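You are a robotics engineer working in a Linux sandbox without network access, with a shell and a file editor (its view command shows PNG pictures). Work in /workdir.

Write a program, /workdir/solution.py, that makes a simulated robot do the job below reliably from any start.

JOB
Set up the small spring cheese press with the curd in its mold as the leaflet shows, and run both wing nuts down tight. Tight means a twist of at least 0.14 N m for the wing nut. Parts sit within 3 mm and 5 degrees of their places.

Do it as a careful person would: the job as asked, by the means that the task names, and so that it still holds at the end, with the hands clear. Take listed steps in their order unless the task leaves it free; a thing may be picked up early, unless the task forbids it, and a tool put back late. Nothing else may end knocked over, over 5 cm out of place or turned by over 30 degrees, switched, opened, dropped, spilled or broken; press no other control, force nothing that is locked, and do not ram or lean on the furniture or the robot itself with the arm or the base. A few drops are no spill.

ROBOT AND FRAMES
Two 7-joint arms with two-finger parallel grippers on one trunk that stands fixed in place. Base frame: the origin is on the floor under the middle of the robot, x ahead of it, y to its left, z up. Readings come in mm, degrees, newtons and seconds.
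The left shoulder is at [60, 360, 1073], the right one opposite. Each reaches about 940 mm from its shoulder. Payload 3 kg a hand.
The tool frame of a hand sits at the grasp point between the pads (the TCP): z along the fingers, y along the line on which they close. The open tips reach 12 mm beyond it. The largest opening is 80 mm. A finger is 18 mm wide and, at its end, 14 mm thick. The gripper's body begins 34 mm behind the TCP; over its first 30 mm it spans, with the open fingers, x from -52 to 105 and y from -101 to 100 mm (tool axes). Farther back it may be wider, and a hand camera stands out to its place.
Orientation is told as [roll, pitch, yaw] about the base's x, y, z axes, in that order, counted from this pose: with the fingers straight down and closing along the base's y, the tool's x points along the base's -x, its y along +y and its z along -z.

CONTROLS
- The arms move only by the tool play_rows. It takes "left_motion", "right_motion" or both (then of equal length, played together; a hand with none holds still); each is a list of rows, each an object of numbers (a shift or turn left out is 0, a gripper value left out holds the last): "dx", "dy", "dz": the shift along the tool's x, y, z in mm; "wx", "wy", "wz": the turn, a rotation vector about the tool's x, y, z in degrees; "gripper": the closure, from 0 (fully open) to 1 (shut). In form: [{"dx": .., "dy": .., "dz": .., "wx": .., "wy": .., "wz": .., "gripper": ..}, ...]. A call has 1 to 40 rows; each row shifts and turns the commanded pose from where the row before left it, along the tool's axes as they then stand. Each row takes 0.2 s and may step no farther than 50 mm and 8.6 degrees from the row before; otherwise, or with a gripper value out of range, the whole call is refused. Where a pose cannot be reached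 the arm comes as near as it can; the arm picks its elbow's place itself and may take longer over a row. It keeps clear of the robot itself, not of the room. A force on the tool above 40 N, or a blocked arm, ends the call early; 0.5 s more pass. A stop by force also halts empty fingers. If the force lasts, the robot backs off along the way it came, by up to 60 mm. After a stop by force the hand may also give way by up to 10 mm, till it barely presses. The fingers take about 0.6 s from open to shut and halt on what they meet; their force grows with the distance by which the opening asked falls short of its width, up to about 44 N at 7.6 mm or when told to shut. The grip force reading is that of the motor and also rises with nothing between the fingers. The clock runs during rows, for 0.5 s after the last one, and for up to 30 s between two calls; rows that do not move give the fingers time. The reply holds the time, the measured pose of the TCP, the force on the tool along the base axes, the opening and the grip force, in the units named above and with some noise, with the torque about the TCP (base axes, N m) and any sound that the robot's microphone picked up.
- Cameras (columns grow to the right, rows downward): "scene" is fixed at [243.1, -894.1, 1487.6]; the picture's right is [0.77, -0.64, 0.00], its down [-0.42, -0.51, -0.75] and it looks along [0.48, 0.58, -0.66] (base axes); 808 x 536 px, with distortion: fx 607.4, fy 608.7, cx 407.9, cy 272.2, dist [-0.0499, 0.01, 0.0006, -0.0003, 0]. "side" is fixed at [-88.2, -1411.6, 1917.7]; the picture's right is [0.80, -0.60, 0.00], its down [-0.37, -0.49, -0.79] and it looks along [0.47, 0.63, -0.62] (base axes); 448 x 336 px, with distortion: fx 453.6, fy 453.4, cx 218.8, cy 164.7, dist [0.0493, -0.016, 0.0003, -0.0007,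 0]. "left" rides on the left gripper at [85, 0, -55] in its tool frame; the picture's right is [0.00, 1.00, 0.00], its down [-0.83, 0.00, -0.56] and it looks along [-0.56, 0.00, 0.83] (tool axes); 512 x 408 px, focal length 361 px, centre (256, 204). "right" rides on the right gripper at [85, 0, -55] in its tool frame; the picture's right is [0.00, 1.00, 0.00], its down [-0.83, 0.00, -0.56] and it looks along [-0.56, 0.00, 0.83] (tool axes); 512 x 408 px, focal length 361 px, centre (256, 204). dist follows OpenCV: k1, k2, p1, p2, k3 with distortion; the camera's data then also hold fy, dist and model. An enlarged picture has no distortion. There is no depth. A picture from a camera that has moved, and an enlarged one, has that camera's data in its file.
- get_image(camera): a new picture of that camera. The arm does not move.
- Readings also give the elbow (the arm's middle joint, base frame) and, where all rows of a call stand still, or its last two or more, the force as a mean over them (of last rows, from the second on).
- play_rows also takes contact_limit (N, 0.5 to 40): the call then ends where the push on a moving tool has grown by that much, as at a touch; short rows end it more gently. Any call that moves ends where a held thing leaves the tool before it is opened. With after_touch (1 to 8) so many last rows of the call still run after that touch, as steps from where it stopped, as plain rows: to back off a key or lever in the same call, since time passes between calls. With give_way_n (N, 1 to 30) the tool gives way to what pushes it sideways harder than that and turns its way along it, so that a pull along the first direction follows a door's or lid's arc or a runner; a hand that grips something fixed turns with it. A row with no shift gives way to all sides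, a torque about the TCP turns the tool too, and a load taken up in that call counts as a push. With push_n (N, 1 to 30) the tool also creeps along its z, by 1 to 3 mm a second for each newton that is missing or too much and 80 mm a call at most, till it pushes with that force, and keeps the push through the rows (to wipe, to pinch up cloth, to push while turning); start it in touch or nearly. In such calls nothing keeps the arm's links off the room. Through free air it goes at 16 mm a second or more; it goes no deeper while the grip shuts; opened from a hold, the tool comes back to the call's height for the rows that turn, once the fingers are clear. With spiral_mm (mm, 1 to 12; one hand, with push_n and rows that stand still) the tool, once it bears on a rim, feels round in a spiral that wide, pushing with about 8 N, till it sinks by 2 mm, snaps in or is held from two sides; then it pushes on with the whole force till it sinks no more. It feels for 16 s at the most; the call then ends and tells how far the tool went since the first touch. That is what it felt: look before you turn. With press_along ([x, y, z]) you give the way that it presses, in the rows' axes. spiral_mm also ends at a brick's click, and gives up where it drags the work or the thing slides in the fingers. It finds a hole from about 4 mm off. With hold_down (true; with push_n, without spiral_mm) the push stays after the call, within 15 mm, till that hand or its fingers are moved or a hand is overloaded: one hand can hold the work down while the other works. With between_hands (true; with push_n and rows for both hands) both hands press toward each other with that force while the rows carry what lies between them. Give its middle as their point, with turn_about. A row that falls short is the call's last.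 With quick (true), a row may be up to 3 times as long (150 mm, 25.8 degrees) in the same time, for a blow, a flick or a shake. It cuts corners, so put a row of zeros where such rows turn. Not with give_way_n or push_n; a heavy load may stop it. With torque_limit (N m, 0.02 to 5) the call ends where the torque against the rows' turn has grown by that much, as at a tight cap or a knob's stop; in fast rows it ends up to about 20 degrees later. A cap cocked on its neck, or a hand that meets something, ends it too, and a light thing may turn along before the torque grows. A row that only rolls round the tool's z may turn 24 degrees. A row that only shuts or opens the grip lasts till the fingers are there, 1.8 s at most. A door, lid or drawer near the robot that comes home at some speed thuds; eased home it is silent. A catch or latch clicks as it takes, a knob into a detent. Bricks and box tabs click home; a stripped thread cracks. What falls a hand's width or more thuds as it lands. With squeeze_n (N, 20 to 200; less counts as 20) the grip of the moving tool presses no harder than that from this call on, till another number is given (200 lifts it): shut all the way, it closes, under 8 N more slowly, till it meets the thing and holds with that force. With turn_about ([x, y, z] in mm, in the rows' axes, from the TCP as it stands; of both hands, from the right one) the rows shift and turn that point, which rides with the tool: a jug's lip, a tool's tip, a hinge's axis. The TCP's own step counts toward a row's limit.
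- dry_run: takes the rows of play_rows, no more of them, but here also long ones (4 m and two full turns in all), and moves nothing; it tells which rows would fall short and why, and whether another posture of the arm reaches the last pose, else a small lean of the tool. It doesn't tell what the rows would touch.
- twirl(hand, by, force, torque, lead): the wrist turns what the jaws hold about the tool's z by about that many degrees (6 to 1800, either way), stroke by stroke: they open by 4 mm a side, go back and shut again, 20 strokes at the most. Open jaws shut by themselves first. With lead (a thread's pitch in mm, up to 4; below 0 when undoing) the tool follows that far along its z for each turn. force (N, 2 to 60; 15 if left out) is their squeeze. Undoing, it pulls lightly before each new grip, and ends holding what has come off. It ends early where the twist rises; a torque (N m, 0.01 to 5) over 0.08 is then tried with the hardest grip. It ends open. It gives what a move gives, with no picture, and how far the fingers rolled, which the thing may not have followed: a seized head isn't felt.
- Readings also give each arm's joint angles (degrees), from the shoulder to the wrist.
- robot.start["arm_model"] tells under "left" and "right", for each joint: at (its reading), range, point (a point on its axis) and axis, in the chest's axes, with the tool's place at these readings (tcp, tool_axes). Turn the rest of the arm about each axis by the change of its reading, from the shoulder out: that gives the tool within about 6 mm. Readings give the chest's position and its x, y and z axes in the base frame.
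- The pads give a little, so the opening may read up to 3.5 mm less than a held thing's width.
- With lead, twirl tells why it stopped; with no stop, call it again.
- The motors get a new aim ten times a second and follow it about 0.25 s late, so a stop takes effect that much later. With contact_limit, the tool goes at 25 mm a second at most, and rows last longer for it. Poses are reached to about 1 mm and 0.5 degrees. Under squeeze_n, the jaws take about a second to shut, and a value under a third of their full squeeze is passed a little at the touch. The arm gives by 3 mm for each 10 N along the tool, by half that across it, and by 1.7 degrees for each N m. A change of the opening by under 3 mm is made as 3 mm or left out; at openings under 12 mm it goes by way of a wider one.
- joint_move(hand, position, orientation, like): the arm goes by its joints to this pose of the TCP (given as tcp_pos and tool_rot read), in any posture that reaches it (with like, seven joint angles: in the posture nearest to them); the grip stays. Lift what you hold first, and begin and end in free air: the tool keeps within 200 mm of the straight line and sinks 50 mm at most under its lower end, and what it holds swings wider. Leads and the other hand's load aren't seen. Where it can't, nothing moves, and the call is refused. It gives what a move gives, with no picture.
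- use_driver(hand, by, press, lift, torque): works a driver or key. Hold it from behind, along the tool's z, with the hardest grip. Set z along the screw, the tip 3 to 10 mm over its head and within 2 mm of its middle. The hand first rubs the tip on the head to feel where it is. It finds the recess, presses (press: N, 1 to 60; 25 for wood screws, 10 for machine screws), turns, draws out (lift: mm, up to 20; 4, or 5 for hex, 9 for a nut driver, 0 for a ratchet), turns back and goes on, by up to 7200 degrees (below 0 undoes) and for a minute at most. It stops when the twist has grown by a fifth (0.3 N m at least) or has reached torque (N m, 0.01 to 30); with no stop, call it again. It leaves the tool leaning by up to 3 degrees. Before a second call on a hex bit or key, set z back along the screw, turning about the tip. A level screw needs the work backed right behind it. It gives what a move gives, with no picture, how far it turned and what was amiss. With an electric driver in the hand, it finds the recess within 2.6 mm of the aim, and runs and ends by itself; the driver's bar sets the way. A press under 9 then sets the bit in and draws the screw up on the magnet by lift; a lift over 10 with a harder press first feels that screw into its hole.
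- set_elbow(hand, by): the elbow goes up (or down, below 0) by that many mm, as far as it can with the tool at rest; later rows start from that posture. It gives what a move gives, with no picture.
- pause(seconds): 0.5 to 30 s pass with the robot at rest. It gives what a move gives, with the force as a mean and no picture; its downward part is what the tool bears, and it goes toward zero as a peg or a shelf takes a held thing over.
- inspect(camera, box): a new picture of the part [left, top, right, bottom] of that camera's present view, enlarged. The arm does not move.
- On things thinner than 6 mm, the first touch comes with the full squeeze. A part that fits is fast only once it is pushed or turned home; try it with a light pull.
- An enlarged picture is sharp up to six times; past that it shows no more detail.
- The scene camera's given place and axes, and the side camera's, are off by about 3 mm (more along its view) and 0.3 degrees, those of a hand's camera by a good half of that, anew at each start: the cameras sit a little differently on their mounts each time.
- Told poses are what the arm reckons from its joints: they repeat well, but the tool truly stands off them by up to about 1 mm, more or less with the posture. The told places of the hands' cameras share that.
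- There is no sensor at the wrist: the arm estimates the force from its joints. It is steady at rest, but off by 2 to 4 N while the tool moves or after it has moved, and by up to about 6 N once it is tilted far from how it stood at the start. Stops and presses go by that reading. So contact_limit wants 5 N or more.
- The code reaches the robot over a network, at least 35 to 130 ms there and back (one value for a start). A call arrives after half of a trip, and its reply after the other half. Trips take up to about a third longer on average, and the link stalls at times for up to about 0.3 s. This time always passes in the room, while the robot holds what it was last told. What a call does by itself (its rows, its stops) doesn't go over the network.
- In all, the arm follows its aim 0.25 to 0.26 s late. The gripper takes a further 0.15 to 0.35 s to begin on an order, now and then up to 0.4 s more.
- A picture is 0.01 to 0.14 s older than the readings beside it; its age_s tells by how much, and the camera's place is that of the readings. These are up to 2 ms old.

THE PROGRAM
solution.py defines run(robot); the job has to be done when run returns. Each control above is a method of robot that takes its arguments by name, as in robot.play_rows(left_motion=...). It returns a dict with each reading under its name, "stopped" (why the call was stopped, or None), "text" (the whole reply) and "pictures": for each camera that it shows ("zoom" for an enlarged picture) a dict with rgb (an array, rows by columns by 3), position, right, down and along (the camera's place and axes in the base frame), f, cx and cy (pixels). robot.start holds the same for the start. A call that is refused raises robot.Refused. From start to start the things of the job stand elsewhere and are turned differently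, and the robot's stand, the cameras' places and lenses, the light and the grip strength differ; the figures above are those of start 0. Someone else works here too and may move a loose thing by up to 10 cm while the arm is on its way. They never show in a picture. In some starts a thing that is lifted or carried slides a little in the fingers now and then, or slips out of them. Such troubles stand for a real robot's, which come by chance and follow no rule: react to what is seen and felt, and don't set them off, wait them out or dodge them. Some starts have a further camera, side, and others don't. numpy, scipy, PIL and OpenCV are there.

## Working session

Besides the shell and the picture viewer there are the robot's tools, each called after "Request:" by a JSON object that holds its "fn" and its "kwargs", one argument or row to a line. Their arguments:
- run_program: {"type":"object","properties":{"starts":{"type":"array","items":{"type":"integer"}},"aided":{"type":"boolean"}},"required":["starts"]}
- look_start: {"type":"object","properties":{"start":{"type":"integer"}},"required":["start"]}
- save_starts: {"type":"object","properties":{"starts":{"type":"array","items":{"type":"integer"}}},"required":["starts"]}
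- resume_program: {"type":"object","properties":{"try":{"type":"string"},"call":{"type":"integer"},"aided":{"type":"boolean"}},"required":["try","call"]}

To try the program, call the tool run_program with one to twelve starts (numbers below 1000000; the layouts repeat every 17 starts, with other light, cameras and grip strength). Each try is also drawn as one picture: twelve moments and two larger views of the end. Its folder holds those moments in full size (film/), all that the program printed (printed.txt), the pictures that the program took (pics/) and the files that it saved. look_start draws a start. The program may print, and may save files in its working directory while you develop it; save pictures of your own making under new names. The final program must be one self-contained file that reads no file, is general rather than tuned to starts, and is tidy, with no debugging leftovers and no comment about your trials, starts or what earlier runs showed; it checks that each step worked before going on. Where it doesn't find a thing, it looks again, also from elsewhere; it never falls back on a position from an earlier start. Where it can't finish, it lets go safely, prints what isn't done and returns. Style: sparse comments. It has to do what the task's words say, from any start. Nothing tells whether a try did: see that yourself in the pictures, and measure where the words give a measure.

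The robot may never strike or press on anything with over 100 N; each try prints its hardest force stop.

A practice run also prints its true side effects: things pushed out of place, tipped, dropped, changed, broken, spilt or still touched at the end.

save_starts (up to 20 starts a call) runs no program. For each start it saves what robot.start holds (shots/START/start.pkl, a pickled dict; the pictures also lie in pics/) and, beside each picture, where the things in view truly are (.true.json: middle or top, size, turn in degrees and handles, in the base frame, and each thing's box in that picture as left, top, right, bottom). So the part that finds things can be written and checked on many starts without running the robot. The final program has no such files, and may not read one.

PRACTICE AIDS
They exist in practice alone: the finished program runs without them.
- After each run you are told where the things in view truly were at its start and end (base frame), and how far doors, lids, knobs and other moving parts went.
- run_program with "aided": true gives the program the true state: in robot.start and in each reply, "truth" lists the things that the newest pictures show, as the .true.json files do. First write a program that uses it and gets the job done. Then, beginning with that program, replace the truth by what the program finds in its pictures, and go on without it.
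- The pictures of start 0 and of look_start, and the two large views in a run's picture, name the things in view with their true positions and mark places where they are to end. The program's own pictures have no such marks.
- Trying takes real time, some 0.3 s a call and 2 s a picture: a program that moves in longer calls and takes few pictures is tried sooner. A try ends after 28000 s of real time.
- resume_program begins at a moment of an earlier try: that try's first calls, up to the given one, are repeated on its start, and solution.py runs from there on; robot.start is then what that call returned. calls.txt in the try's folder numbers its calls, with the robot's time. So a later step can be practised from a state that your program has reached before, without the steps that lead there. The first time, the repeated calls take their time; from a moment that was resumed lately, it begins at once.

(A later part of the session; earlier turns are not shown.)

```bash
cd /workdir; cat runs/025_start2/printed.txt | tail -5; grep -E "==|TROUBLE|NUT|PRESS|TURN|STOP|SHORT|SOUND" runs/025_start2/log.txt | cut -c1-220 | tail -50; cat dev/tail.py
```

```text
real 1076 sim 1572
    0 == nut1
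 1007     SHORT 0.2 deg r [699.  -47.5 809. ] y-42 s4.7 err [-0.2 -0.3 -4.1] F [-1.1, 0.0, -0.3] M 0.19 w 79.8 0.1 q [31, 47, -6, 87, 0, 44, 70] 
 1045     TURN 200 sank 2.2 M 0.02 F [-1.9  1.1  3.3] w 37.8 18.4 None
 1052   NUT gap 5.9 off [-0.19 -0.17]
 1054 == tight0
 1057   NUT gap 6.1 off [-0.57  0.27]
 1142     STOP r [ 628.4 -191.1  917.8] y-115 s0.8 err [ 0.9 -1.7 -6.3] F [-0.9, -1.0, -0.6] M 0.07 w 57.9 0.1 q [51, 23, -36, 116, 19, 46, 118] ['fingers rolled: 1160.0', 'strokes: 7']
 1148   NUT gap 2.3 off [-0.25 -0.62]
 1226     STOP r [ 628.6 -191.5  911.9] y21 s0.5 err [-0.5  0.2 -5.4] F [-0.5, 0.7, -0.3] M 0.24 w 15.6 28.4 q [26, 19, -10, 117, 5, 43, -7] ['fingers rolled: 558.0', 'strokes: 6', 'stopped: the grip shut on nothing']
 1232   NUT gap 0.2 off [-0.18 -1.29]
 1250     TURN 36 sank 0.0 M 0.05 F [-0.9 -0.3 -0.5] w 21.9 0.7 None
 1251     TURN -20 sank -0.2 M 0.06 F [-1.9  0.4 -0.5] w 21.9 0.0 None
 1258   PRESS turned 0.3
 1262   NUT gap 0.1 off [0.28 0.04]
 1276     TURN 36 sank -0.2 M 0.24 F [-1.5 -1.5 -0.5] w 22.5 1.8 None
 1276     TURN -20 sank 0.0 M 0.15 F [-1.5  0.  -1.2] w 21.9 0.0 None
 1284   PRESS turned -0.0
 1287   NUT gap 0.3 off [-0.31 -0.01]
 1303     TURN 36 sank -0.3 M 0.22 F [-0.4 -0.3 -0.7] w 22.8 2.6 None
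 1304     TURN -20 sank 0.0 M 0.04 F [-2.2 -1.1 -1.6] w 21.9 0.0 None
 1312   PRESS turned 0.0
 1315   NUT gap 0.1 off [ 0.37 -0.1 ]
 1340     STOP r [ 629.1 -191.4  915.2] y38 s0.1 err [-0.1 -0.4 -1. ] F [-1.2, -0.1, -0.8] M 0.05 w 57.6 0.1 q [27, 19, -10, 117, 5, 43, -25] ['fingers rolled: 2.0', 'strokes: 2', 'stopped: the twist at the wrist rose to
 1345   NUT gap -0.0 off [ 0.57 -0.37]
 1361     STOP r [ 629.1 -191.3  915.6] y81 s0.1 err [-0.   0.9 -0.3] F [1.7, -0.3, -2.0] M 0.26 w 22.2 8.3 q [22, 19, -5, 117, 3, 43, -66] ['stopped in row 17 (right hand): the torque grew by the amount asked; the comma
 1361     TURN 30 sank 0.1 M 0.26 F [ 1.7 -0.3 -2. ] w 22.2 8.3 stopped in row 17 (right hand): the torque grew by the amount asked; the commanded pose is
 1362     TURN 4 sank -0.1 M 0.36 F [ 1.7  1.8 -2.6] w 22.2 8.4 None
 1363     TURN -19 sank -0.1 M 0.05 F [-0.6  0.9 -0.7] w 23.1 0.1 None
 1371   PRESS turned -3.8
 1372 == tight1
 1376   NUT gap 6.0 off [ 0.15 -0.61]
 1456     STOP r [ 777.  -161.2  916.2] y-100 s0.6 err [ 1.3 -0.8 -5.9] F [-1.3, 0.0, -1.7] M 0.06 w 57.9 0.0 q [28, 46, -17, 74, 13, 61, 108] ['fingers rolled: 1140.0', 'strokes: 7']
 1468   NUT gap 1.5 off [ 0.88 -2.01]
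 1538     STOP r [ 777.  -161.3  910.2] y97 s0.4 err [ 0.2  0.9 -6.6] F [-0.3, -0.8, -0.7] M 0.09 w 15.9 18.0 q [8, 45, 10, 75, -9, 60, -76] ['fingers rolled: 568.0', 'strokes: 5', 'stopped: the grip shut on nothing']
 1544   NUT gap 0.1 off [ 1.26 -1.82]
 1557     STOP r [ 776.9 -162.8  915.3] y76 s0.1 err [-0.2 -1.   0.1] F [-1.0, -0.8, -0.8] M 0.41 w 18.0 12.8 q [10, 45, 7, 74, -6, 60, -57] ['stopped in row 17 (right hand): the torque grew by the amount asked; the comm
 1557     TURN 30 sank 0.4 M 0.41 F [-1.  -0.8 -0.8] w 18.0 12.8 stopped in row 17 (right hand): the torque grew by the amount asked; the commanded pose is
 1558     TURN 5 sank -0.1 M 0.1 F [-0.2 -1.2 -1.3] w 23.1 0.2 None
 1559     TURN -20 sank -0.5 M 0.06 F [-0.4 -0.3 -2. ] w 23.1 0.1 None
 1566   PRESS turned -15.9


# ---- development harness
import time,pickle,os,traceback
np.set_printoptions(precision=2,suppress=True,linewidth=200)
LOG=open('log.txt','w'); T0=time.time(); NOW=[0]; LAST=[None]; COUNT=[0]
def log(*a): print('%5.0f'%NOW[0],*a,file=LOG,flush=True)
def ps(T): return '%s y%.0f l%.1f'%(np.round(T[:3,3],1),bearing(T[:3,0]),lean(T))
def ts(T): return '%s y%.0f s%.1f'%(np.round(T[:3,3],1),wrap(twist(T)),slant(T))
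def say(a,tag=''):
    r=a.reply; g=lambda k:r[a.side+'_'+k]
    extra=[l[:260] for l in r['text'].split('\n') if not l.startswith(('time','left','right','chest','truth'))]
    log('   ',tag,a.side[0],ts(a.tool),'err',np.round(a.tool[:3,3]-a.aim[:3,3],1),'F',g('wrist_force'),'M',g('moment')[2],'w',g('grip_width'),g('gripper_force'),'q',[int(v) for v in g('joint angles')],extra or '')
def packv(v):
    cov=[(next((k for k,s in SHAPES.items() if s is sh),None) or float(2*np.abs(sh.corners[:,1]).min()),T,m) for sh,T,m in v.covers]
    return dict(png=cv2.imencode('.png',v.rgb)[1],camera=v.camera,f=v.f,centre=v.centre,covers=cov)
def dump(tag,**k):
    COUNT[0]+=1; os.makedirs('d',exist_ok=True)
    k['views']=[packv(v) for v in k['views']]
    pickle.dump(k,open('d/%03d_%s.pkl'%(COUNT[0],tag.replace(' ','')),'wb')); return COUNT[0]
def hook(cls,name):
    def deco(f):
        old=getattr(cls,name) if not isinstance(cls,dict) else cls[name]
        new=lambda *a,**k:f(old,*a,**k)
        if isinstance(cls,dict): cls[name]=new
        else: setattr(cls,name,new)
    return deco
@hook(Arm,'read')
def _(old,a,reply):
    old(a,reply); NOW[0]=reply['time']
    if reply['stopped'] or 'strokes' in reply: say(a,'STOP')
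    for l in reply['text'].split('\n'):
        if 'sound' in l or 'heard' in l: log('SOUND',l[:150])
@hook(Arm,'raise_elbow')
def _(old,a):
    t=NOW[0]; q=a.reply[a.side+'_joint angles']; old(a)
    if NOW[0]!=t: log('    elbow raised from',[int(v) for v in q],'to',[int(v) for v in a.reply[a.side+'_joint angles']])
@hook(Arm,'calibrate')
def _(old,a,views):
    s=old(a,views); log('calibrated',a.side,a.mount,'%.2f'%s,'offset',a.offset); return s
@hook(Arm,'reaches')
def _(old,a,goals):
    ok=old(a,goals)
    if not ok: log('    no reach',a.side,[ts(g) for g in goals])
    return ok
@hook(globals(),'identify')
def _(old,kind,starts,views,coarsest=3.0):
    LAST[0]=T,s=old(kind,starts,views,coarsest)
    if coarsest<3: log('  seatfit #%d'%dump('seat_'+kind,kind=kind,before=starts[0],pose=T,score=s,views=views),kind,'%.2f'%s,ps(T))
    return LAST[0]
@hook(Looker,'recognise')
def _(old,w,thing,views,*a,**k):
    before=thing.pose
    try: return old(w,thing,views,*a,**k)
    finally:
        T,s=LAST[0]; n=dump('rec_'+thing.kind,kind=thing.kind,before=before,pose=T,score=s,views=views,things=[(t.kind,t.pose) for t in w.scene.things],table=w.scene.table)
        log('  recognise #%d'%n,thing.kind,'%.2f'%s,ps(T),'mid',np.round(apply(T,thing.shape.middle),1),'moved',np.round(apply(T,thing.shape.middle)-apply(before,thing.shape.middle),1))
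@hook(Looker,'look_round')
def _(old,w):
    old(w); log('table %.1f'%w.scene.table,'real %.0f'%(time.time()-T0))
    for t in w.scene.things: log('  have',t.kind,np.round(t.middle),'l%.0f y%.0f'%(lean(t.pose),bearing(t.pose[:3,0])))
@hook(Looker,'search')
def _(old,w,kind,near=None):
    log('SEARCH',kind,near); return old(w,kind,near)
@hook(Handler,'feel')
def _(old,w,arm):
    before=arm.load; w.fit=None
    try: return old(w,arm)
    finally:
      if w.fit:
        fit,stayed,slid,view=w.fit; new=inverse(arm.tool)@fit.pose; mid=fit.shape.middle
        n=dump('feel_'+arm.held.kind,kind=arm.held.kind,before=arm.tool@before,pose=fit.pose,tool=arm.tool,score=fit.score,views=[view])
        log('  feel #%d'%n,arm.held.kind,'%.2f (gain %.1f / %.1f)'%(fit.score,stayed.gain,slid.gain),'shift',apply(new,mid)-apply(before,mid),'turn',rotvec(new[:3,:3]@before[:3,:3].T).round(1),'w',arm.width)
@hook(Handler,'find_guide')
def _(old,w,arm,guide,axes):
    w.fit=None
    try: return old(w,arm,guide,axes)
    finally:
        if w.fit:
            fit,views=w.fit; n=dump('guide_'+guide.kind,kind=guide.kind,before=guide.pose,pose=fit.pose,score=fit.score,views=views)
            log('  guide #%d'%n,guide.kind,'%.2f'%fit.score,ps(fit.pose),'moved',(fit.pose-guide.pose)[:3,3])
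@hook(Handler,'confirm')
def _(old,w,thing,views):
    b=thing.middle; old(w,thing,views); dump('conf_'+thing.kind,kind=thing.kind,before=thing.pose,pose=thing.pose,score=0,views=views); log('  confirm moved',thing.middle-b)
@hook(Planner,'onward_from')
def _(old,p,grasps,loads):
    t=time.time(); g,r=old(p,grasps,loads)
    log('  plan',p.thing.kind,'n%d'%len(grasps),'none' if not g else '%s grasp %.1f %s open %.0f -> %s %.1f %s fall %.1f lean %.0f'%(g.arm.side,g.cost,ts(g.tool),g.opening,'final' if r.final else 'stage',r.cost,ts(r.tool),r.fall,lean(r.tool@loads[[x is g for x in grasps].index(True)])),'%.1fs'%(time.time()-t))
    return g,r
@hook(Arm,'grip')
def _(old,a,width,**k):
    r=old(a,width,**k)
    if width<79: say(a,'grip %.1f'%width)
    return r
@hook(Arm,'lower')
def _(old,a,level,*b,**k):
    r=old(a,level,*b,**k); log('    lowered',r,'%.1f over the level'%(a.tool[2,3]-level),'F',a.force); return r
@hook(Handler,'recover')
def _(old,w,trouble,search):
    log('TROUBLE',trouble); return old(w,trouble,search)
@hook(Handler,'check_seat')
def _(old,w,thing,rod,arm):
    try: return old(w,thing,rod,arm)
    finally: log('  seated',thing.placed,thing.kind,(thing.pose-w.seat(thing.kind,rod))[:3,3],'lean %.1f'%lean(thing.pose))
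def checkpoint(w,name):
    w.arms[0].read(w.robot.pause(seconds=0.5))
    sc=dict(w.scene.__dict__,things=[{k:v for k,v in t.__dict__.items() if k!='shape'} for t in w.scene.things])
    arms=[{k:v for k,v in a.__dict__.items() if k not in('robot','held')}|{'held':w.scene.things.index(a.held) if a.held else None} for a in w.arms]
    pickle.dump((sc,arms),open('cp_%s.pkl'%name,'wb')); log('CHECKPOINT',name,'time',NOW[0],'real %.0f'%(time.time()-T0))
def restore(robot,path):
    sc,arms=pickle.load(open(path,'rb'))
    w=Assembler.__new__(Assembler); w.robot=robot; w.scene=Scene.__new__(Scene); w.scene.__dict__=sc
    things=[]
    for d in sc['things']:
        t=Thing(d['kind'],d['pose']); t.__dict__.update(d); things.append(t)
    w.scene.things=things; w.arms=[]
    for d in arms:
        a=Arm.__new__(Arm); a.__dict__=d; a.robot=robot; a.held=None if d['held'] is None else things[d['held']]; w.arms.append(a)
    return w
@hook(Planner,'shove')
def _(old,p):
    t=time.time(); r=old(p); log('  SHOVE',p.thing.kind,r and (r[0].side,ts(r[1]),ts(r[2])),'%.1fs'%(time.time()-t)); return r
@hook(globals(),'best_haul')
def _(old,scene,arms,doubt):
    t=time.time(); p=old(scene,arms,doubt); log('  haul from cost %.1f'%site_costs(scene,arms,scene.base.pose[None])[0],p is not None and (ps(p[0]),ps(p[-1]),'%.1f'%site_costs(scene,arms,p[-1:])[0]),'%.1fs'%(time.time()-t)); return p
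START=int(os.getcwd().split('start')[-1].split('_')[0]) if 'start' in os.getcwd() else -1
STEPS=[('look',lambda w:w.look_round()),('base',lambda w:w.bring_base())]+[(k,lambda w,k=k:w.install(k)) for k in ('dish','mold','curd','follower','pusher','bar')]
STEPS+=[(k+str(r),lambda w,k=k,r=r:w.install(k,r)) for k in ('cup','spring','washer','nut') for r in (0,1)]+[('tight%d'%r,lambda w,r=r:w.tighten(r)) for r in (0,1)]
def flow(w,after=None,upto=None):
    names=[n for n,_ in STEPS]
    try:
        for n,f in STEPS[names.index(after)+1 if after else 0:names.index(upto)+1 if upto else None]:
            log('==',n); f(w); checkpoint(w,n)
    except Exception: log(traceback.format_exc()); print(traceback.format_exc()[-300:])
    w.withdraw(); print('real %.0f sim %.0f'%(time.time()-T0,NOW[0]))
@hook(Assembler,'read_nut')
def _(old,w,nut,rod,arm):
    g=old(w,nut,rod,arm); log('  NUT gap %.1f'%g,'off',(nut.middle-w.scene.rod(rod).pose[:3,3])[:2]); return g
@hook(Assembler,'follow_press')
def _(old,w,rod):
    g=old(w,rod); log('  PRESS turned %.1f'%g); return g
@hook(Arm,'play')
def _(old,a,rows,**k):
    T=a.tool; r=old(a,rows,**k)
    if 'push_n' in k or 'torque_limit' in k or list(rows[0])==['wz']: log('    TURN %.0f sank %.1f'%((twist(T)-twist(a.tool)+90)%360-90,T[2,3]-a.tool[2,3]),'M',a.reply[a.side+'_moment'][2],'F',a.force,'w',a.width,a.reply[a.side+'_gripper_force'],a.stopped and a.stopped[:90])
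    return r
@hook(Arm,'follow')
def _(old,a,poses,**k):
    r=old(a,poses,**k)
    if r and not k and (length(a.tool[:3,3]-a.aim[:3,3])>4 or apart(a.tool,a.aim)>3): say(a,'SHORT %.1f deg'%apart(a.tool,a.aim))
    return r
```

View /workdir/runs/025_start2/film.png

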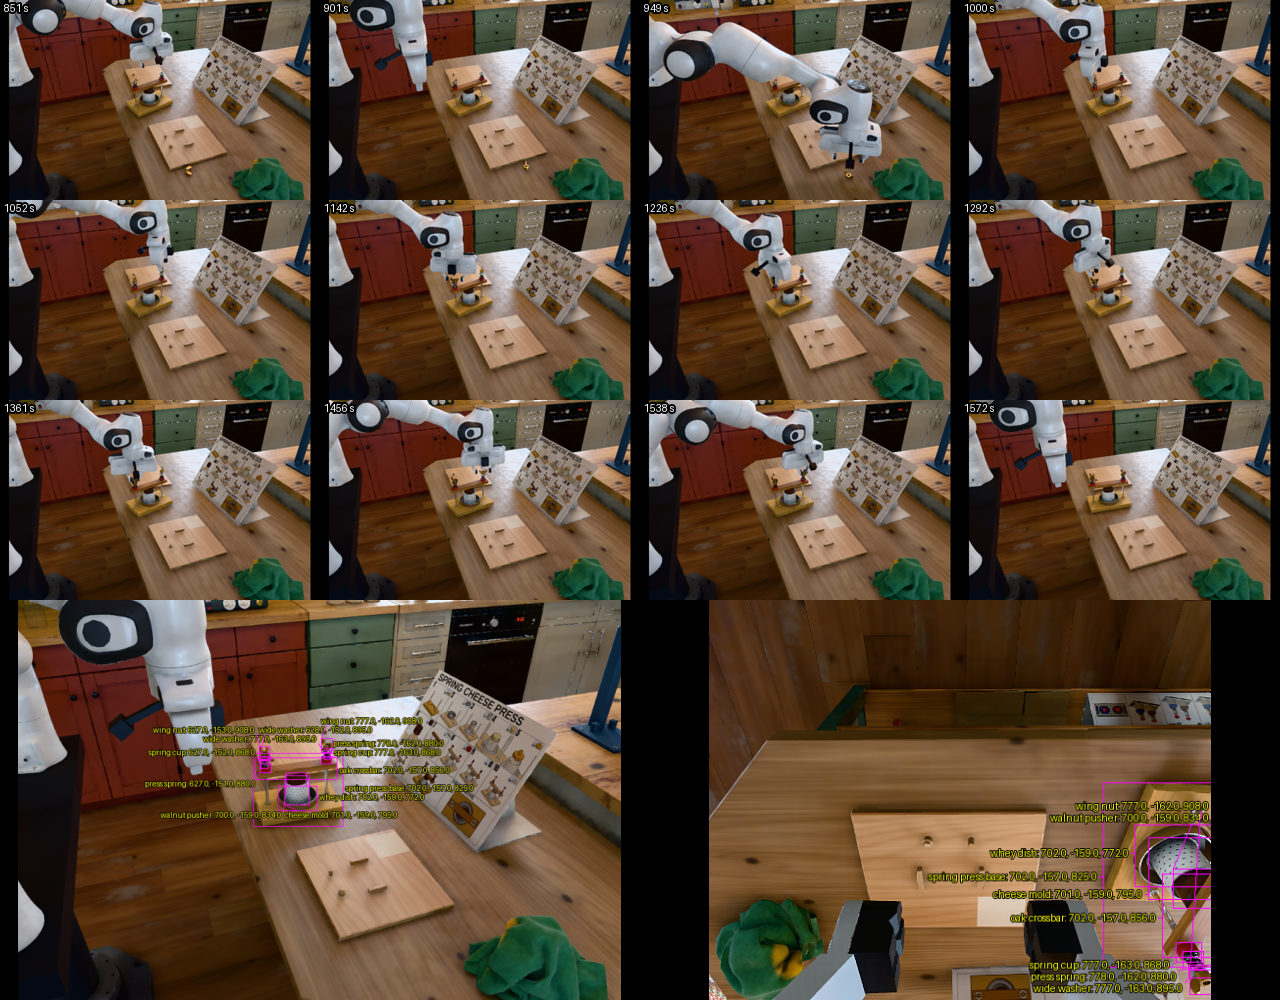

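```bash
cd /workdir; cat src/a_geom.py src/b_parts.py src/d_arm.py
```

```text
"""Assembles the spring cheese press and tightens its wing nuts.

Parts are found by fitting edge models to the pictures of the hand cameras.
Lengths are in mm, angles in degrees, poses are 4x4 matrices in the base frame.
"""
import collections
import functools
import itertools

import cv2
import numpy as np
from scipy.spatial.transform import Rotation

UP = np.array([0.0, 0.0, 1.0])


# ---------------------------------------------------------------- geometry

def unit(v):
    v = np.asarray(v, float)
    return v / np.maximum(np.linalg.norm(v, axis=-1, keepdims=True), 1e-9)


def length(v):
    return float(np.linalg.norm(v))


def dot(a, b):
    return (a * b).sum(-1)


def turn(axis, angle):
    return Rotation.from_rotvec(unit(axis) * angle, degrees=True).as_matrix()


def rotvec(R):
    return Rotation.from_matrix(R).as_rotvec(degrees=True)


def heading(angle):
    return np.array([np.cos(np.radians(angle)), np.sin(np.radians(angle)), 0.0])


def bearing(v):
    return float(np.degrees(np.arctan2(v[1], v[0])))


def wrap(angle):
    return (angle + 180.0) % 360.0 - 180.0


def between(a, b):
    return np.degrees(np.arccos(np.clip(dot(unit(a), unit(b)), -1, 1)))


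def apart(A, B):
    """The angle between the axes of poses."""
    return np.degrees(np.arccos(np.clip(((A[..., :3, :3] * B[..., :3, :3]).sum((-1, -2)) - 1) / 2, -1, 1)))


def align(a, b):
    """The smallest rotation that takes direction a to b."""
    axis = np.cross(a, b)
    if length(axis) < 1e-6:
        axis = np.cross(a, [1.0, 0.01, 0.0])
    return turn(axis, between(a, b))


def pose(position=(0, 0, 0), R=None):
    T = np.eye(4)
    T[:3, 3] = position
    if R is not None:
        T[:3, :3] = R
    return T


def inverse(T):
    return pose(-T[:3, :3].T @ T[:3, 3], T[:3, :3].T)


def apply(T, points):
    return np.asarray(points, float) @ T[:3, :3].T + T[:3, 3]


def apply_all(poses, points):
    return points @ np.swapaxes(poses[..., :3, :3], -1, -2) + poses[..., None, :3, 3]


def shifted(T, by):
    T = np.array(np.broadcast_to(T, np.broadcast_shapes(np.shape(by)[:-1], T.shape[:-2]) + (4, 4)))
    T[..., :3, 3] += by
    return T


def raised(T, by):
    return shifted(T, np.multiply.outer(by, UP))


def rotated(T, R, about):
    return pose(about + R @ (T[:3, 3] - about), R @ T[:3, :3])


def lean(T):
    return between(T[..., :3, 2], UP)


def tool_axes(yaw, tilt=0.0):
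    """Fingers down; a positive tilt raises the camera's side."""
    return turn(UP, yaw) @ np.diag([-1.0, 1.0, -1.0]) @ turn([0, 1, 0], tilt)


class Block:
    """A convex polygon, drawn out along one of the axes."""

    def __init__(self, polygon, low, high, axis=2):
        polygon = np.array(polygon, float)
        self.faces = [np.insert(polygon, axis, level, axis=1) for level in (low, high)]
        self.corners = np.vstack(self.faces)
        sides = np.roll(polygon, -1, 0) - polygon
        normals = unit(np.c_[sides[:, 1], -sides[:, 0]])
        normals *= np.sign(((polygon - polygon.mean(0)) * normals).sum(1))[:, None]
        way = np.eye(3)[axis]
        self.normals = np.vstack([np.insert(normals, axis, 0, axis=1), way, -way])
        self.levels = np.r_[(normals * polygon).sum(1), high, -low]

    @classmethod
    def box(cls, x, y, z):
        return cls([(x[0], y[0]), (x[1], y[0]), (x[1], y[1]), (x[0], y[1])], *z)

    def lines(self):
        return [pair for face in self.faces for pair in zip(face, np.roll(face, -1, 0))]

    def skin(self, step):
        face, span = self.faces[0], self.faces[1][0] - self.faces[0][0]
        rim = np.vstack([face] + [segment(a, b, step)[0] for a, b in zip(face, np.roll(face, -1, 0))])
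        walls = [rim + t * span for t in np.linspace(0, 1, 2 + int(length(span) / step))]
        return np.vstack(walls + [(rim + face.mean(0)) / 2])

    def distance(self, points):
        out = points @ self.normals.T - self.levels
        return np.linalg.norm(np.maximum(out, 0), axis=-1) + np.minimum(out.max(-1), 0)

    def hides(self, points, rays, margin):
        gap = self.levels + margin - points @ self.normals.T
        rate = rays @ self.normals.T
        t = gap / np.where(np.abs(rate) < 1e-9, 1e-9, rate)
        enter = np.where(rate <= -1e-9, t, 0).max(1)
        leave = np.where(rate > -1e-9, t, np.inf).min(1)
        return leave > np.maximum(enter, 0)


class Tube:
    """An upright hollow cylinder."""

    def __init__(self, inner, outer, low, high, at=(0, 0), outline=True):
        self.inner, self.outer, self.low, self.high = inner, outer, low, high
        self.at, self.outline = np.r_[at, 0.0], outline
        self.corners = np.vstack([ring(outer, z, at, count=24)[0] for z in (low, high)])

    def skin(self, step):
        levels = np.linspace(self.low, self.high, 2 + int((self.high - self.low) / step))
        return np.vstack([ring(self.outer, z, self.at[:2], count=4 + int(6 * self.outer / step))[0] for z in levels])

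    def distance(self, points):
        x, y, z = np.moveaxis(points - self.at, -1, 0)
        r = np.hypot(x, y)
        across = np.maximum(r - self.outer, self.inner - r if self.inner else -np.inf)
        along = np.maximum(z - self.high, self.low - z)
        return np.hypot(np.maximum(across, 0), np.maximum(along, 0)) + np.minimum(np.maximum(across, along), 0)

    def hides(self, points, rays, margin):
        x, y, z = (points - self.at).T
        rise = np.where(np.abs(rays[:, 2]) < 1e-9, 1e-9, rays[:, 2])
        ends = np.sort([(self.low - margin - z) / rise, (self.high + margin - z) / rise], axis=0)
        a = np.maximum(rays[:, 0] ** 2 + rays[:, 1] ** 2, 1e-12)
        middle = -(x * rays[:, 0] + y * rays[:, 1]) / a

        def half(radius):
            return np.sqrt(np.maximum(middle ** 2 - (x * x + y * y - radius ** 2) / a, 0))

        outer = half(self.outer + margin)
        inner = half(self.inner - margin) if self.inner else 0.0
        enter, leave = np.maximum(ends[0], 0), ends[1]
        first = np.minimum(leave, middle - inner) > np.maximum(enter, middle - outer)
        second = np.minimum(leave, middle + outer) > np.maximum(enter, middle + inner)
        return first | second


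def ring(radius, z, at=(0, 0), count=48):
    a = (np.arange(count) + 0.5) * 2 * np.pi / count
    zero = np.zeros(count)
    return (np.c_[at[0] + radius * np.cos(a), at[1] + radius * np.sin(a), zero + z],
            np.c_[-np.sin(a), np.cos(a), zero])


def segment(a, b, step):
    a, b = np.asarray(a, float), np.asarray(b, float)
    count = max(1, int(round(length(b - a) / step)))
    t = (np.arange(count)[:, None] + 0.5) / count
    return a + t * (b - a), np.tile(unit(b - a), (count, 1))


class Shape:
    """Solids that hide and collide, and the edges that show in a picture."""

    def __init__(self, solids, rings=(), lines=(), step=1.5):
        self.solids, self.step = solids, step
        pieces = [ring(*r, count=max(12, int(2 * np.pi * r[0] / step))) for r in rings]
        pieces += [segment(a, b, step) for a, b in lines]
        self.points = np.vstack([p[0] for p in pieces] or [np.zeros((0, 3))])
        self.tangents = np.vstack([p[1] for p in pieces] or [np.zeros((0, 3))])
        self.round = not lines
        self.corners = np.vstack([s.corners for s in solids])
        self.height = self.corners[:, 2].max()
        self.middle = np.array([0, 0, (self.corners[:, 2].min() + self.height) / 2])
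        self.radius = np.linalg.norm(self.corners - self.middle, axis=1).max()

    @functools.lru_cache(None)
    def skin(self, step):
        return np.vstack([s.skin(step) for s in self.solids])

    def distance(self, points):
        return np.min([s.distance(points) for s in self.solids], axis=0)

    def hides(self, points, eye, margin):
        rays = unit(eye - points)
        return np.any([s.hides(points, rays, margin) for s in self.solids], axis=0)

    def edges(self, eye):
        """Points and tangents of the edges that are seen from the eye."""
        pieces = [(self.points, self.tangents)]
        for s in self.solids:
            if isinstance(s, Tube) and s.outline:
                way = (eye - s.at)[:2]
                if length(way) > 1.5 * s.outer:
                    spread = np.degrees(np.arccos(s.outer / length(way)))
                    for side in (-1, 1):
                        foot = s.at + s.outer * heading(bearing(way) + side * spread)
                        steep = length(way) / length(eye - foot)
                        pieces.append(segment(foot + s.low * UP, foot + s.high * UP, self.step / steep))
        points, tangents = (np.vstack(p) for p in zip(*pieces))
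        seen = ~self.hides(points, eye, -0.12)
        return points[seen], tangents[seen]


# ---------------------------------------------------------------- the parts

def rectangle(x, y, z):
    return Block.box((-x, x), (-y, y), (z - 1, z)).lines()[4:]


def board(depth, rests):
    pegs = [Tube(0, radius, BOARD, top, (x, -75), False) for radius, top, x in ((4.5, 26, -30), (7, 20, 30), (3.6, 24, 30))]
    return Shape([Block.box((-130, 130), (-depth, depth), (0, BOARD))] + pegs + rests,
                 lines=rectangle(129.5, depth - 0.5, BOARD) + rectangle(130, depth, 0.5), step=6)


ROD_TOP, SLAB, RECESS, BOARD = 159.5, 20.0, 16.0, 12.0
RODS = [(-75.0, 0.0), (75.0, 0.0)]
WING = [(8.2, 2), (12.9, 3.3), (19.25, 12), (18.3, 18.5), (16.8, 20.3), (14.5, 20.6), (12, 19.6), (7.1, 11)]
WINGS = [Block([(side * x, z) for x, z in WING], -2.1, 2.1, axis=1) for side in (-1, 1)]

SHAPES = {
    'mold board': board(110, []),
    'curd board': board(120, [Block.box((x - 4.5, x + 4.5), (-26, 16), (BOARD, 22)) for x in (-45, 45)]),
    'base': Shape([Block.box((-100, 100), (-62, 62), (0, RECESS)), Tube(48.8, 62, RECESS, SLAB - 1, outline=False)]
                  + [Block.box((50 * side, 100 * side), (-62, 62), (RECESS, SLAB - 1)) for side in (-1, 1)]
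                  + [Tube(0, 4, SLAB + 6, ROD_TOP - 1, at) for at in RODS],
                  rings=[(49, SLAB - 1), (50, SLAB), (48.8, RECESS)] + [(3.1, ROD_TOP, at) for at in RODS],
                  lines=rectangle(100.5, 62.5, SLAB) + rectangle(100, 62, 0.5), step=4),
    'rod': Shape([Tube(0, 4, -25, -1)], rings=[(3.1, 0), (4, -1)], step=0.7),
    'dish': Shape([Tube(46, 48, 0, 22), Tube(0, 47, 0, 2, outline=False), Tube(30, 33, 2, 9, outline=False)],
                  rings=[(48, 22), (46, 22), (48, 0), (33, 10.5), (31.8, 10.5), (30, 9)], step=4),
    'mold': Shape([Tube(25.9, 29.25, 0, 60)], rings=[(29.25, 60), (26.2, 60), (29.25, 0)], step=2.5),
    'curd': Shape([Tube(0, 24.75, 2, 40)], rings=[(23.5, 42), (24.3, 1)], step=2.5),
    'follower': Shape([Tube(0, 25.35, 1, 11), Tube(0, 8, 12, 30)],
                      rings=[(25.35, 10.8), (24.4, 12), (25.35, 1), (6, 32), (8, 12)], step=2),
    'pusher': Shape([Tube(8.85, 23.5, 0, 30)], rings=[(23.5, 30), (23.5, 0), (8.85, 28.5), (10.35, 30)], step=2),
    'bar': Shape([Block.box((-96, 96), (-16, 16), (0, 13))],
                 rings=[(r, z, at) for r, z in ((5, 13.2), (5.6, 14)) for at in RODS],
                 lines=rectangle(95, 15, 14) + rectangle(96, 16, 13) + rectangle(96, 16, 1), step=2.5),
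    'cup': Shape([Tube(9.1, 12.5, 0, 10), Tube(10.15, 12.5, 10, 11, outline=False), Tube(4.7, 12, 0, 2, outline=False)],
                 rings=[(12.5, 11), (12.5, 0), (10.15, 11), (9.1, 10), (4.7, 2), (4.7, 0)], step=1.2),
    'spring': Shape([Tube(6.3, 8.3, 1, 27)], rings=[(8.3, 27), (6.3, 27), (8.3, 1), (6.3, 1)], step=1.2),
    'washer': Shape([Tube(4.5, 12.5, 0, 2.5)], rings=[(12.5, 2.5), (12.5, 0), (4.95, 2.5)], step=1.2),
    'nut': Shape([Tube(4.2, 8.4, 0, 11)] + WINGS, rings=[(8.4, 0), (8.4, 11), (5, 11), (5, 0)],
                 lines=[line for w in WINGS for i, line in enumerate(w.lines()) if i % 8 < 7], step=1.2),
}

STOCK = {'curd board': 1, 'mold board': 1, 'base': 1, 'bar': 1, 'dish': 1, 'mold': 1, 'curd': 1, 'follower': 1, 'pusher': 1,
         'cup': 2, 'washer': 2, 'nut': 2, 'spring': 2}

# Lightness, redness and yellowness against the wood all round, with their spreads.
COLOURS = {'mold': ((0.55, -0.35, -0.36), (0.35, 0.12, 0.13)), 'curd': ((0.47, -0.27, -0.18), (0.25, 0.09, 0.1)),
           'follower': ((0.14, 0.1, 0.36), (0.3, 0.12, 0.15)), 'pusher': ((-0.8, 0.42, 0.45), (0.35, 0.2, 0.3)),
           'cup': ((-0.7, 1.45, 0.4), (0.7, 0.45, 0.4)), 'nut': ((-0.4, 0.2, 0.88), (0.65, 0.2, 0.24)),
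           'spring': ((-1.4, -0.05, -0.12), (0.5, 0.35, 0.35))}

# For things found by their edges: the height of the rim, and the floors they may stand on above the table.
RIMS = {'mold board': (BOARD, [0]), 'curd board': (BOARD, [0]), 'base': (SLAB, [0]), 'bar': (14, [22, 6]),
        'dish': (22, [0, BOARD]), 'mold': (60, [0, BOARD]), 'pusher': (30, [0, BOARD]), 'washer': (2.5, [20, BOARD, 0])}
PLATFORMS = ('mold board', 'curd board', 'base')

# The leans at which a thing may rest.
LEANS = {'cup': (0, 32, 90, 180), 'spring': (0, 90), 'nut': (0, 90, 124, 180), 'follower': (0, 20, 70, 135),
         'pusher': (0, 20, 90), 'mold': (0, 90), 'curd': (0, 90), 'dish': (0, 10), 'washer': (0, 25)}
# The leans from which a thing falls upright when it is let go.
STEADY = {'nut': 30, 'cup': 32, 'washer': 32, 'spring': 15, 'pusher': 27, 'follower': 27, 'mold': 21, 'curd': 21, 'dish': 21, 'bar': 10}


class Thing:
    def __init__(self, kind, T):
        self.kind, self.shape, self.pose = kind, SHAPES[kind], T
        self.placed = False

    @property
    def middle(self):
        return apply(self.pose, self.shape.middle)

    def distance(self, points):
        return self.shape.distance(apply(inverse(self.pose), points))

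    def claims(self, kind, point):
        """Whether a thing of that kind, seen at that point, could only be this one."""
        if self.kind in PLATFORMS[:2] and kind not in PLATFORMS:
            return False
        outline = cv2.convexHull(np.float32(apply(self.pose, self.shape.corners)[:, :2]))
        return cv2.pointPolygonTest(outline, (float(point[0]), float(point[1])), True) > -2


# ---------------------------------------------------------------- the arms

PLUMB_TILT = 34.2
CAMERA = pose([85, 0, -55], turn([0, 1, 0], -PLUMB_TILT) @ turn(UP, 90))
TIP, FULLY_OPEN = 12.0, 80.0
UPPER_ARM, FOREARM, FOREARM_BEND, WRIST_BACK, WRIST_SIDE = 326.6, 392.8, 12.1, 207.0, 88.0

PALM = Shape([Block([(-21, -34), (21, -34), (31, -60), (31, -106), (-31, -106), (-31, -60)], -101, 101, axis=1),
              Block.box((-53, -20), (-30, 30), (-80, -44.5)),
              Block([(20, -52), (94.5, -48.5), (106, -65), (106, -100), (20, -100)], -15, 15, axis=1),
              Block.box((-46, 46), (-92, 92), (-148, -106)),
              Tube(0, 52, -200, -106)])


class Trouble(Exception):
    """A step did not work out."""


@functools.lru_cache(None)
def fingers(width):
    solids = []
    for side in (-1, 1):
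        def y(out):
            return side * (width / 2 + out)
        solids.append(Block([(y(0), -6.5), (y(0), TIP), (y(14.5), TIP), (y(14.5), -6.5)], -9, 9, axis=0))
        solids.append(Block([(y(8), -6.5), (y(15.5), -6.5), (y(23), -34), (y(8), -34)], -10.5, 10.5, axis=0))
    return Shape(solids)


def finger_marks(width):
    """The edges of the pads that the hand's own camera sees."""
    seam, back, front, rear = 9.5, 14.2, 9.0, -6.3
    lines = [((seam, rear + 1), (seam, front - 1.5)), ((back, rear + 1), (back, front - 1.5)),
             ((2, front), (back - 1, front)), ((1, rear), (seam, rear)), ((back, rear), (back + 1.6, rear))]
    return Shape([Block.box((-9, 9), (-1, 1), (-1, 1))], step=0.7,
                 lines=[[(9, side * (width / 2 + y), z) for y, z in line] for side in (-1, 1) for line in lines])


def twist(T):
    return bearing(align(T[:3, 2], -UP) @ T[:3, 1]) - 90


def slant(T):
    return 180 - lean(T)


def row(A, B):
    step = inverse(A) @ B
    return dict(zip(('dx', 'dy', 'dz', 'wx', 'wy', 'wz'), map(float, np.r_[step[:3, 3], rotvec(step[:3, :3])])))


class Arm:
    """tool is where the hand is and aim where it was sent; a held thing has the pose load in the tool's frame."""

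    def __init__(self, robot, side):
        self.robot, self.side = robot, side
        model = robot.start['arm_model'][side]
        self.shoulder = np.array(robot.start['chest position']) + model['point'][0]
        self.mid_roll = np.mean(model['range'][6]) * (1 if side == 'left' else -1)
        self.lens = robot.get_image(camera=side)['pictures'][side]
        self.mount, self.offset = np.zeros(3), np.zeros(3)
        self.held = self.load = self.held_width = None
        self.read(robot.start)
        self.aim = self.tool

    def read(self, reply):
        def value(name):
            return np.array(reply[f'{self.side}_{name}'], float)
        turned = Rotation.from_euler('xyz', value('tool_rot'), degrees=True).as_matrix()
        self.tool = pose(value('tcp_pos') + self.offset, turned @ tool_axes(0))
        self.force, self.elbow, self.width = value('wrist_force'), value('elbow'), float(value('grip_width'))
        self.stopped = reply['stopped']
        self.reply = reply

    def call(self, control, **arguments):
        try:
            self.read(getattr(self.robot, control)(**arguments))
        except self.robot.Refused as refusal:
            self.aim = self.tool
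            raise Trouble(str(refusal))

    def posture(self, tools):
        """Wrist point, forearm direction and roll of the last joint, with the elbow up."""
        x, y, z, tcp = np.moveaxis(tools[..., :3, :], -1, 0)
        forearm = unit(tcp - self.shoulder) - 0.6 * UP
        for _ in range(5):
            out = unit(forearm - dot(forearm, z)[..., None] * z)
            wrist = tcp - WRIST_BACK * z - WRIST_SIDE * out
            line = wrist - self.shoulder
            span = np.linalg.norm(line, axis=-1, keepdims=True)
            cosine = (span ** 2 + FOREARM ** 2 - UPPER_ARM ** 2) / (2 * span * FOREARM)
            rise = np.arcsin(line[..., 2:] / span) - np.arccos(np.minimum(cosine, 1)) - np.radians(FOREARM_BEND)
            forearm = unit(line * (1 - UP)) * np.cos(rise) + UP * np.sin(rise)
        return wrist, forearm, wrap(np.degrees(np.arctan2(-dot(out, y), -dot(out, x))) - self.mid_roll)

    def strain(self, tools):
        """0 for an easy pose, more near the limits of the arm, infinite beyond them."""
        wrist, forearm, roll = self.posture(tools)
        z = tools[..., :3, 2]
        outward = unit((wrist - self.shoulder) * (1 - UP))
        facing = dot(unit(tools[..., :3, 3] - WRIST_BACK * z - wrist), unit(outward - dot(outward, z)[..., None] * z))
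        room = np.array([(UPPER_ARM + FOREARM - 5 - np.linalg.norm(wrist - self.shoulder, axis=-1)) / 35,
                         (150 - np.abs(roll)) / 30, (between(forearm, z) - 10) / 12, (facing - 0.3) / 0.3])
        return np.where(room.min(0) < 0, np.inf, 2 * (np.maximum(1 - room, 0) ** 2).sum(0))

    def links(self, tools):
        """The middles of balls that cover the wrist and the forearm."""
        wrist, forearm, _ = self.posture(tools)
        across = unit(np.cross(forearm, tools[..., :3, 2]))
        return np.stack([wrist - back * forearm + side * across for back in (0, 70, 140) for side in (-65, 0, 65)], -2)

    def glide(self, A, B, stride, swing=7.5):
        """Poses along a straight line, turning the way round that the wrist allows."""
        spin = wrap(twist(B) - twist(A))
        bearings = [bearing(T[:3, 3] - self.shoulder) for T in (A, B)]
        allowed = self.posture(B)[2] - self.posture(A)[2] + wrap(bearings[1] - bearings[0])
        if abs(spin) > 20:
            spin += 360 * round((allowed - spin) / 360)
        leans = [rotvec(align(-UP, T[:3, 2])) for T in (A, B)]
        turned = np.hypot(spin, length(leans[1] - leans[0])) * 1.08
        count = int(max(length(B[:3, 3] - A[:3, 3]) / stride, turned / swing)) + 1
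        return [pose(A[:3, 3] + t * (B[:3, 3] - A[:3, 3]),
                     Rotation.from_rotvec(leans[0] + t * (leans[1] - leans[0]), degrees=True).as_matrix()
                     @ tool_axes(twist(A) + t * spin)) for t in np.r_[(np.arange(count) + 0.5) / count, 1]]

    def track(self, goals, stride, swing=7.5):
        poses = [self.aim]
        for goal in goals:
            poses += self.glide(poses[-1], goal, stride, swing)
        return poses

    def reaches(self, goals):
        poses = self.track(goals, 250, 45)
        rows = [row(A, B) for A, B in zip(poses, poses[1:])]
        try:
            return 'every row is in reach' in self.robot.dry_run(**{f'{self.side}_motion': rows[:40]})['text']
        except self.robot.Refused:
            return False

    def play(self, rows, **options):
        """Plays rows and tells whether all of them ran."""
        for first in range(0, len(rows), 40):
            self.call('play_rows', **{f'{self.side}_motion': rows[first:first + 40]}, **options)
            if self.stopped:
                break
        if self.stopped or 'push_n' in options:
            self.aim = self.tool
        return not self.stopped

    def follow(self, poses, **options):
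        self.aim = poses[-1]
        return self.play([row(A, B) for A, B in zip(poses, poses[1:])], **options)

    def move(self, *goals):
        """Goes through free air."""
        stride = 25 if self.held and self.held.kind in ('base', 'curd') else 45
        for way in (goals, goals[-1:]):
            poses = self.track(way, stride)
            if not self.follow(poses + poses[-1:]):
                raise Trouble(self.stopped)
            miss = max(length(self.tool[:3, 3] - self.aim[:3, 3]) / 4, apart(self.tool, self.aim) / 3)
            if miss < 1:
                return
            self.aim = self.tool
            if miss > 4:
                break
        raise Trouble('the hand fell short of its aim')

    def settle(self, goal):
        """Goes to a pose and trims away what the hand stands off it."""
        self.move(goal)
        for _ in range(2):
            if length((goal - self.tool)[:2, 3]) > 0.4 or apart(goal, self.tool) > 0.45:
                aim = goal @ inverse(self.tool) @ self.aim
                self.follow([self.aim, raised(aim, 3), aim, aim])

    def lower(self, level, slow_over=4.0, limit=7):
        """Sinks to a height, slowly at the end, and tells whether nothing was in the way."""
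        depth = self.tool[2, 3] - level
        slow = np.clip(depth, 0, slow_over)
        depths = np.r_[np.arange(0, depth - slow, 4), np.arange(depth - slow, depth, 1.5), depth, depth]
        start, above = self.aim, self.aim[2, 3] - self.tool[2, 3]
        free = self.follow(list(raised(start, -depths)), contact_limit=limit)
        if not free:
            self.aim = raised(start, self.tool[2, 3] + above - start[2, 3])
        return free

    def rest(self, seconds):
        self.call('pause', seconds=seconds)
        if length((self.aim - self.tool)[:3, 3]) > 2.5 or apart(self.aim, self.tool) > 2:
            self.aim = self.tool

    def raise_elbow(self):
        plane = unit(np.cross(self.posture(self.tool)[0] - self.shoulder, UP))
        if abs((self.elbow - self.shoulder) @ plane) > 45:
            self.call('set_elbow', hand=self.side, by=250)
            self.aim = self.tool

    def grip(self, width, **options):
        return self.play([{'gripper': float(np.clip(1 - width / FULLY_OPEN, 0, 1))}], **options)

    def calibrate(self, views):
        """Finds how the camera sits on its mount from where it sees the fingers."""
        views = [View(v.rgb, CAMERA, v.f, v.centre) for v in views]
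        marks = finger_marks(self.width)
        starts = [pose(CAMERA[:3, :3] @ p) for p in itertools.product((-3, 0, 3), (-3, 0, 3), (-4, 0, 4))]
        found = best_fit([Fit(marks, T, views, (4, 4, 4, 0.01, 0.01, 0.01), 0.01) for T in starts], (1.0, 0.6, 0.4, 0.25, 0.2))
        self.mount = -found.pose[:3, 3]
        return found.score

    def sight(self, tool, covers=(), past_load=True):
        own = [(fingers(round(self.width)), tool, 0.9)]
        if self.held and past_load:
            own.append((self.held.shape, tool @ self.load, 1.5))
        return Sight(tool @ shifted(CAMERA, self.mount), self.lens['f'], (self.lens['cx'], self.lens['cy']),
                     self.lens['rgb'].shape[1::-1], own + list(covers))

    def view(self, point=None, radius=0.0, covers=(), past_load=True):
        """A picture of the hand camera, enlarged round a point if one is given."""
        if point is None:
            shot = self.robot.get_image(camera=self.side)['pictures'][self.side]
        else:
            sight = self.sight(self.tool)
            half = sight.size / 2 * np.clip(radius * sight.f / max(sight.depth(point), 20) / (sight.size[1] / 2), 1 / 6, 1)
            middle = np.clip(sight.project(point), half, sight.size - half)
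            box = [int(round(v)) for v in np.r_[middle - half, middle + half]]
            shot = self.robot.inspect(camera=self.side, box=box)['pictures']['zoom']
        axes = Rotation.from_matrix(np.c_[shot['right'], shot['down'], shot['along']]).as_matrix()
        told, self.tool = self.tool, pose(shot['position'], axes) @ inverse(CAMERA)
        # The readings stand a little off the camera's place; keep them in step with it.
        drift = 0.3 * np.clip((self.tool - told)[:3, 3], -1, 1)
        self.offset, self.aim = self.offset + drift, shifted(self.aim, drift)
        sight = self.sight(self.tool, covers, past_load)
        return View(shot['rgb'], sight.camera, shot['f'], (shot['cx'] - 0.5, shot['cy'] - 0.5), sight.covers)
```

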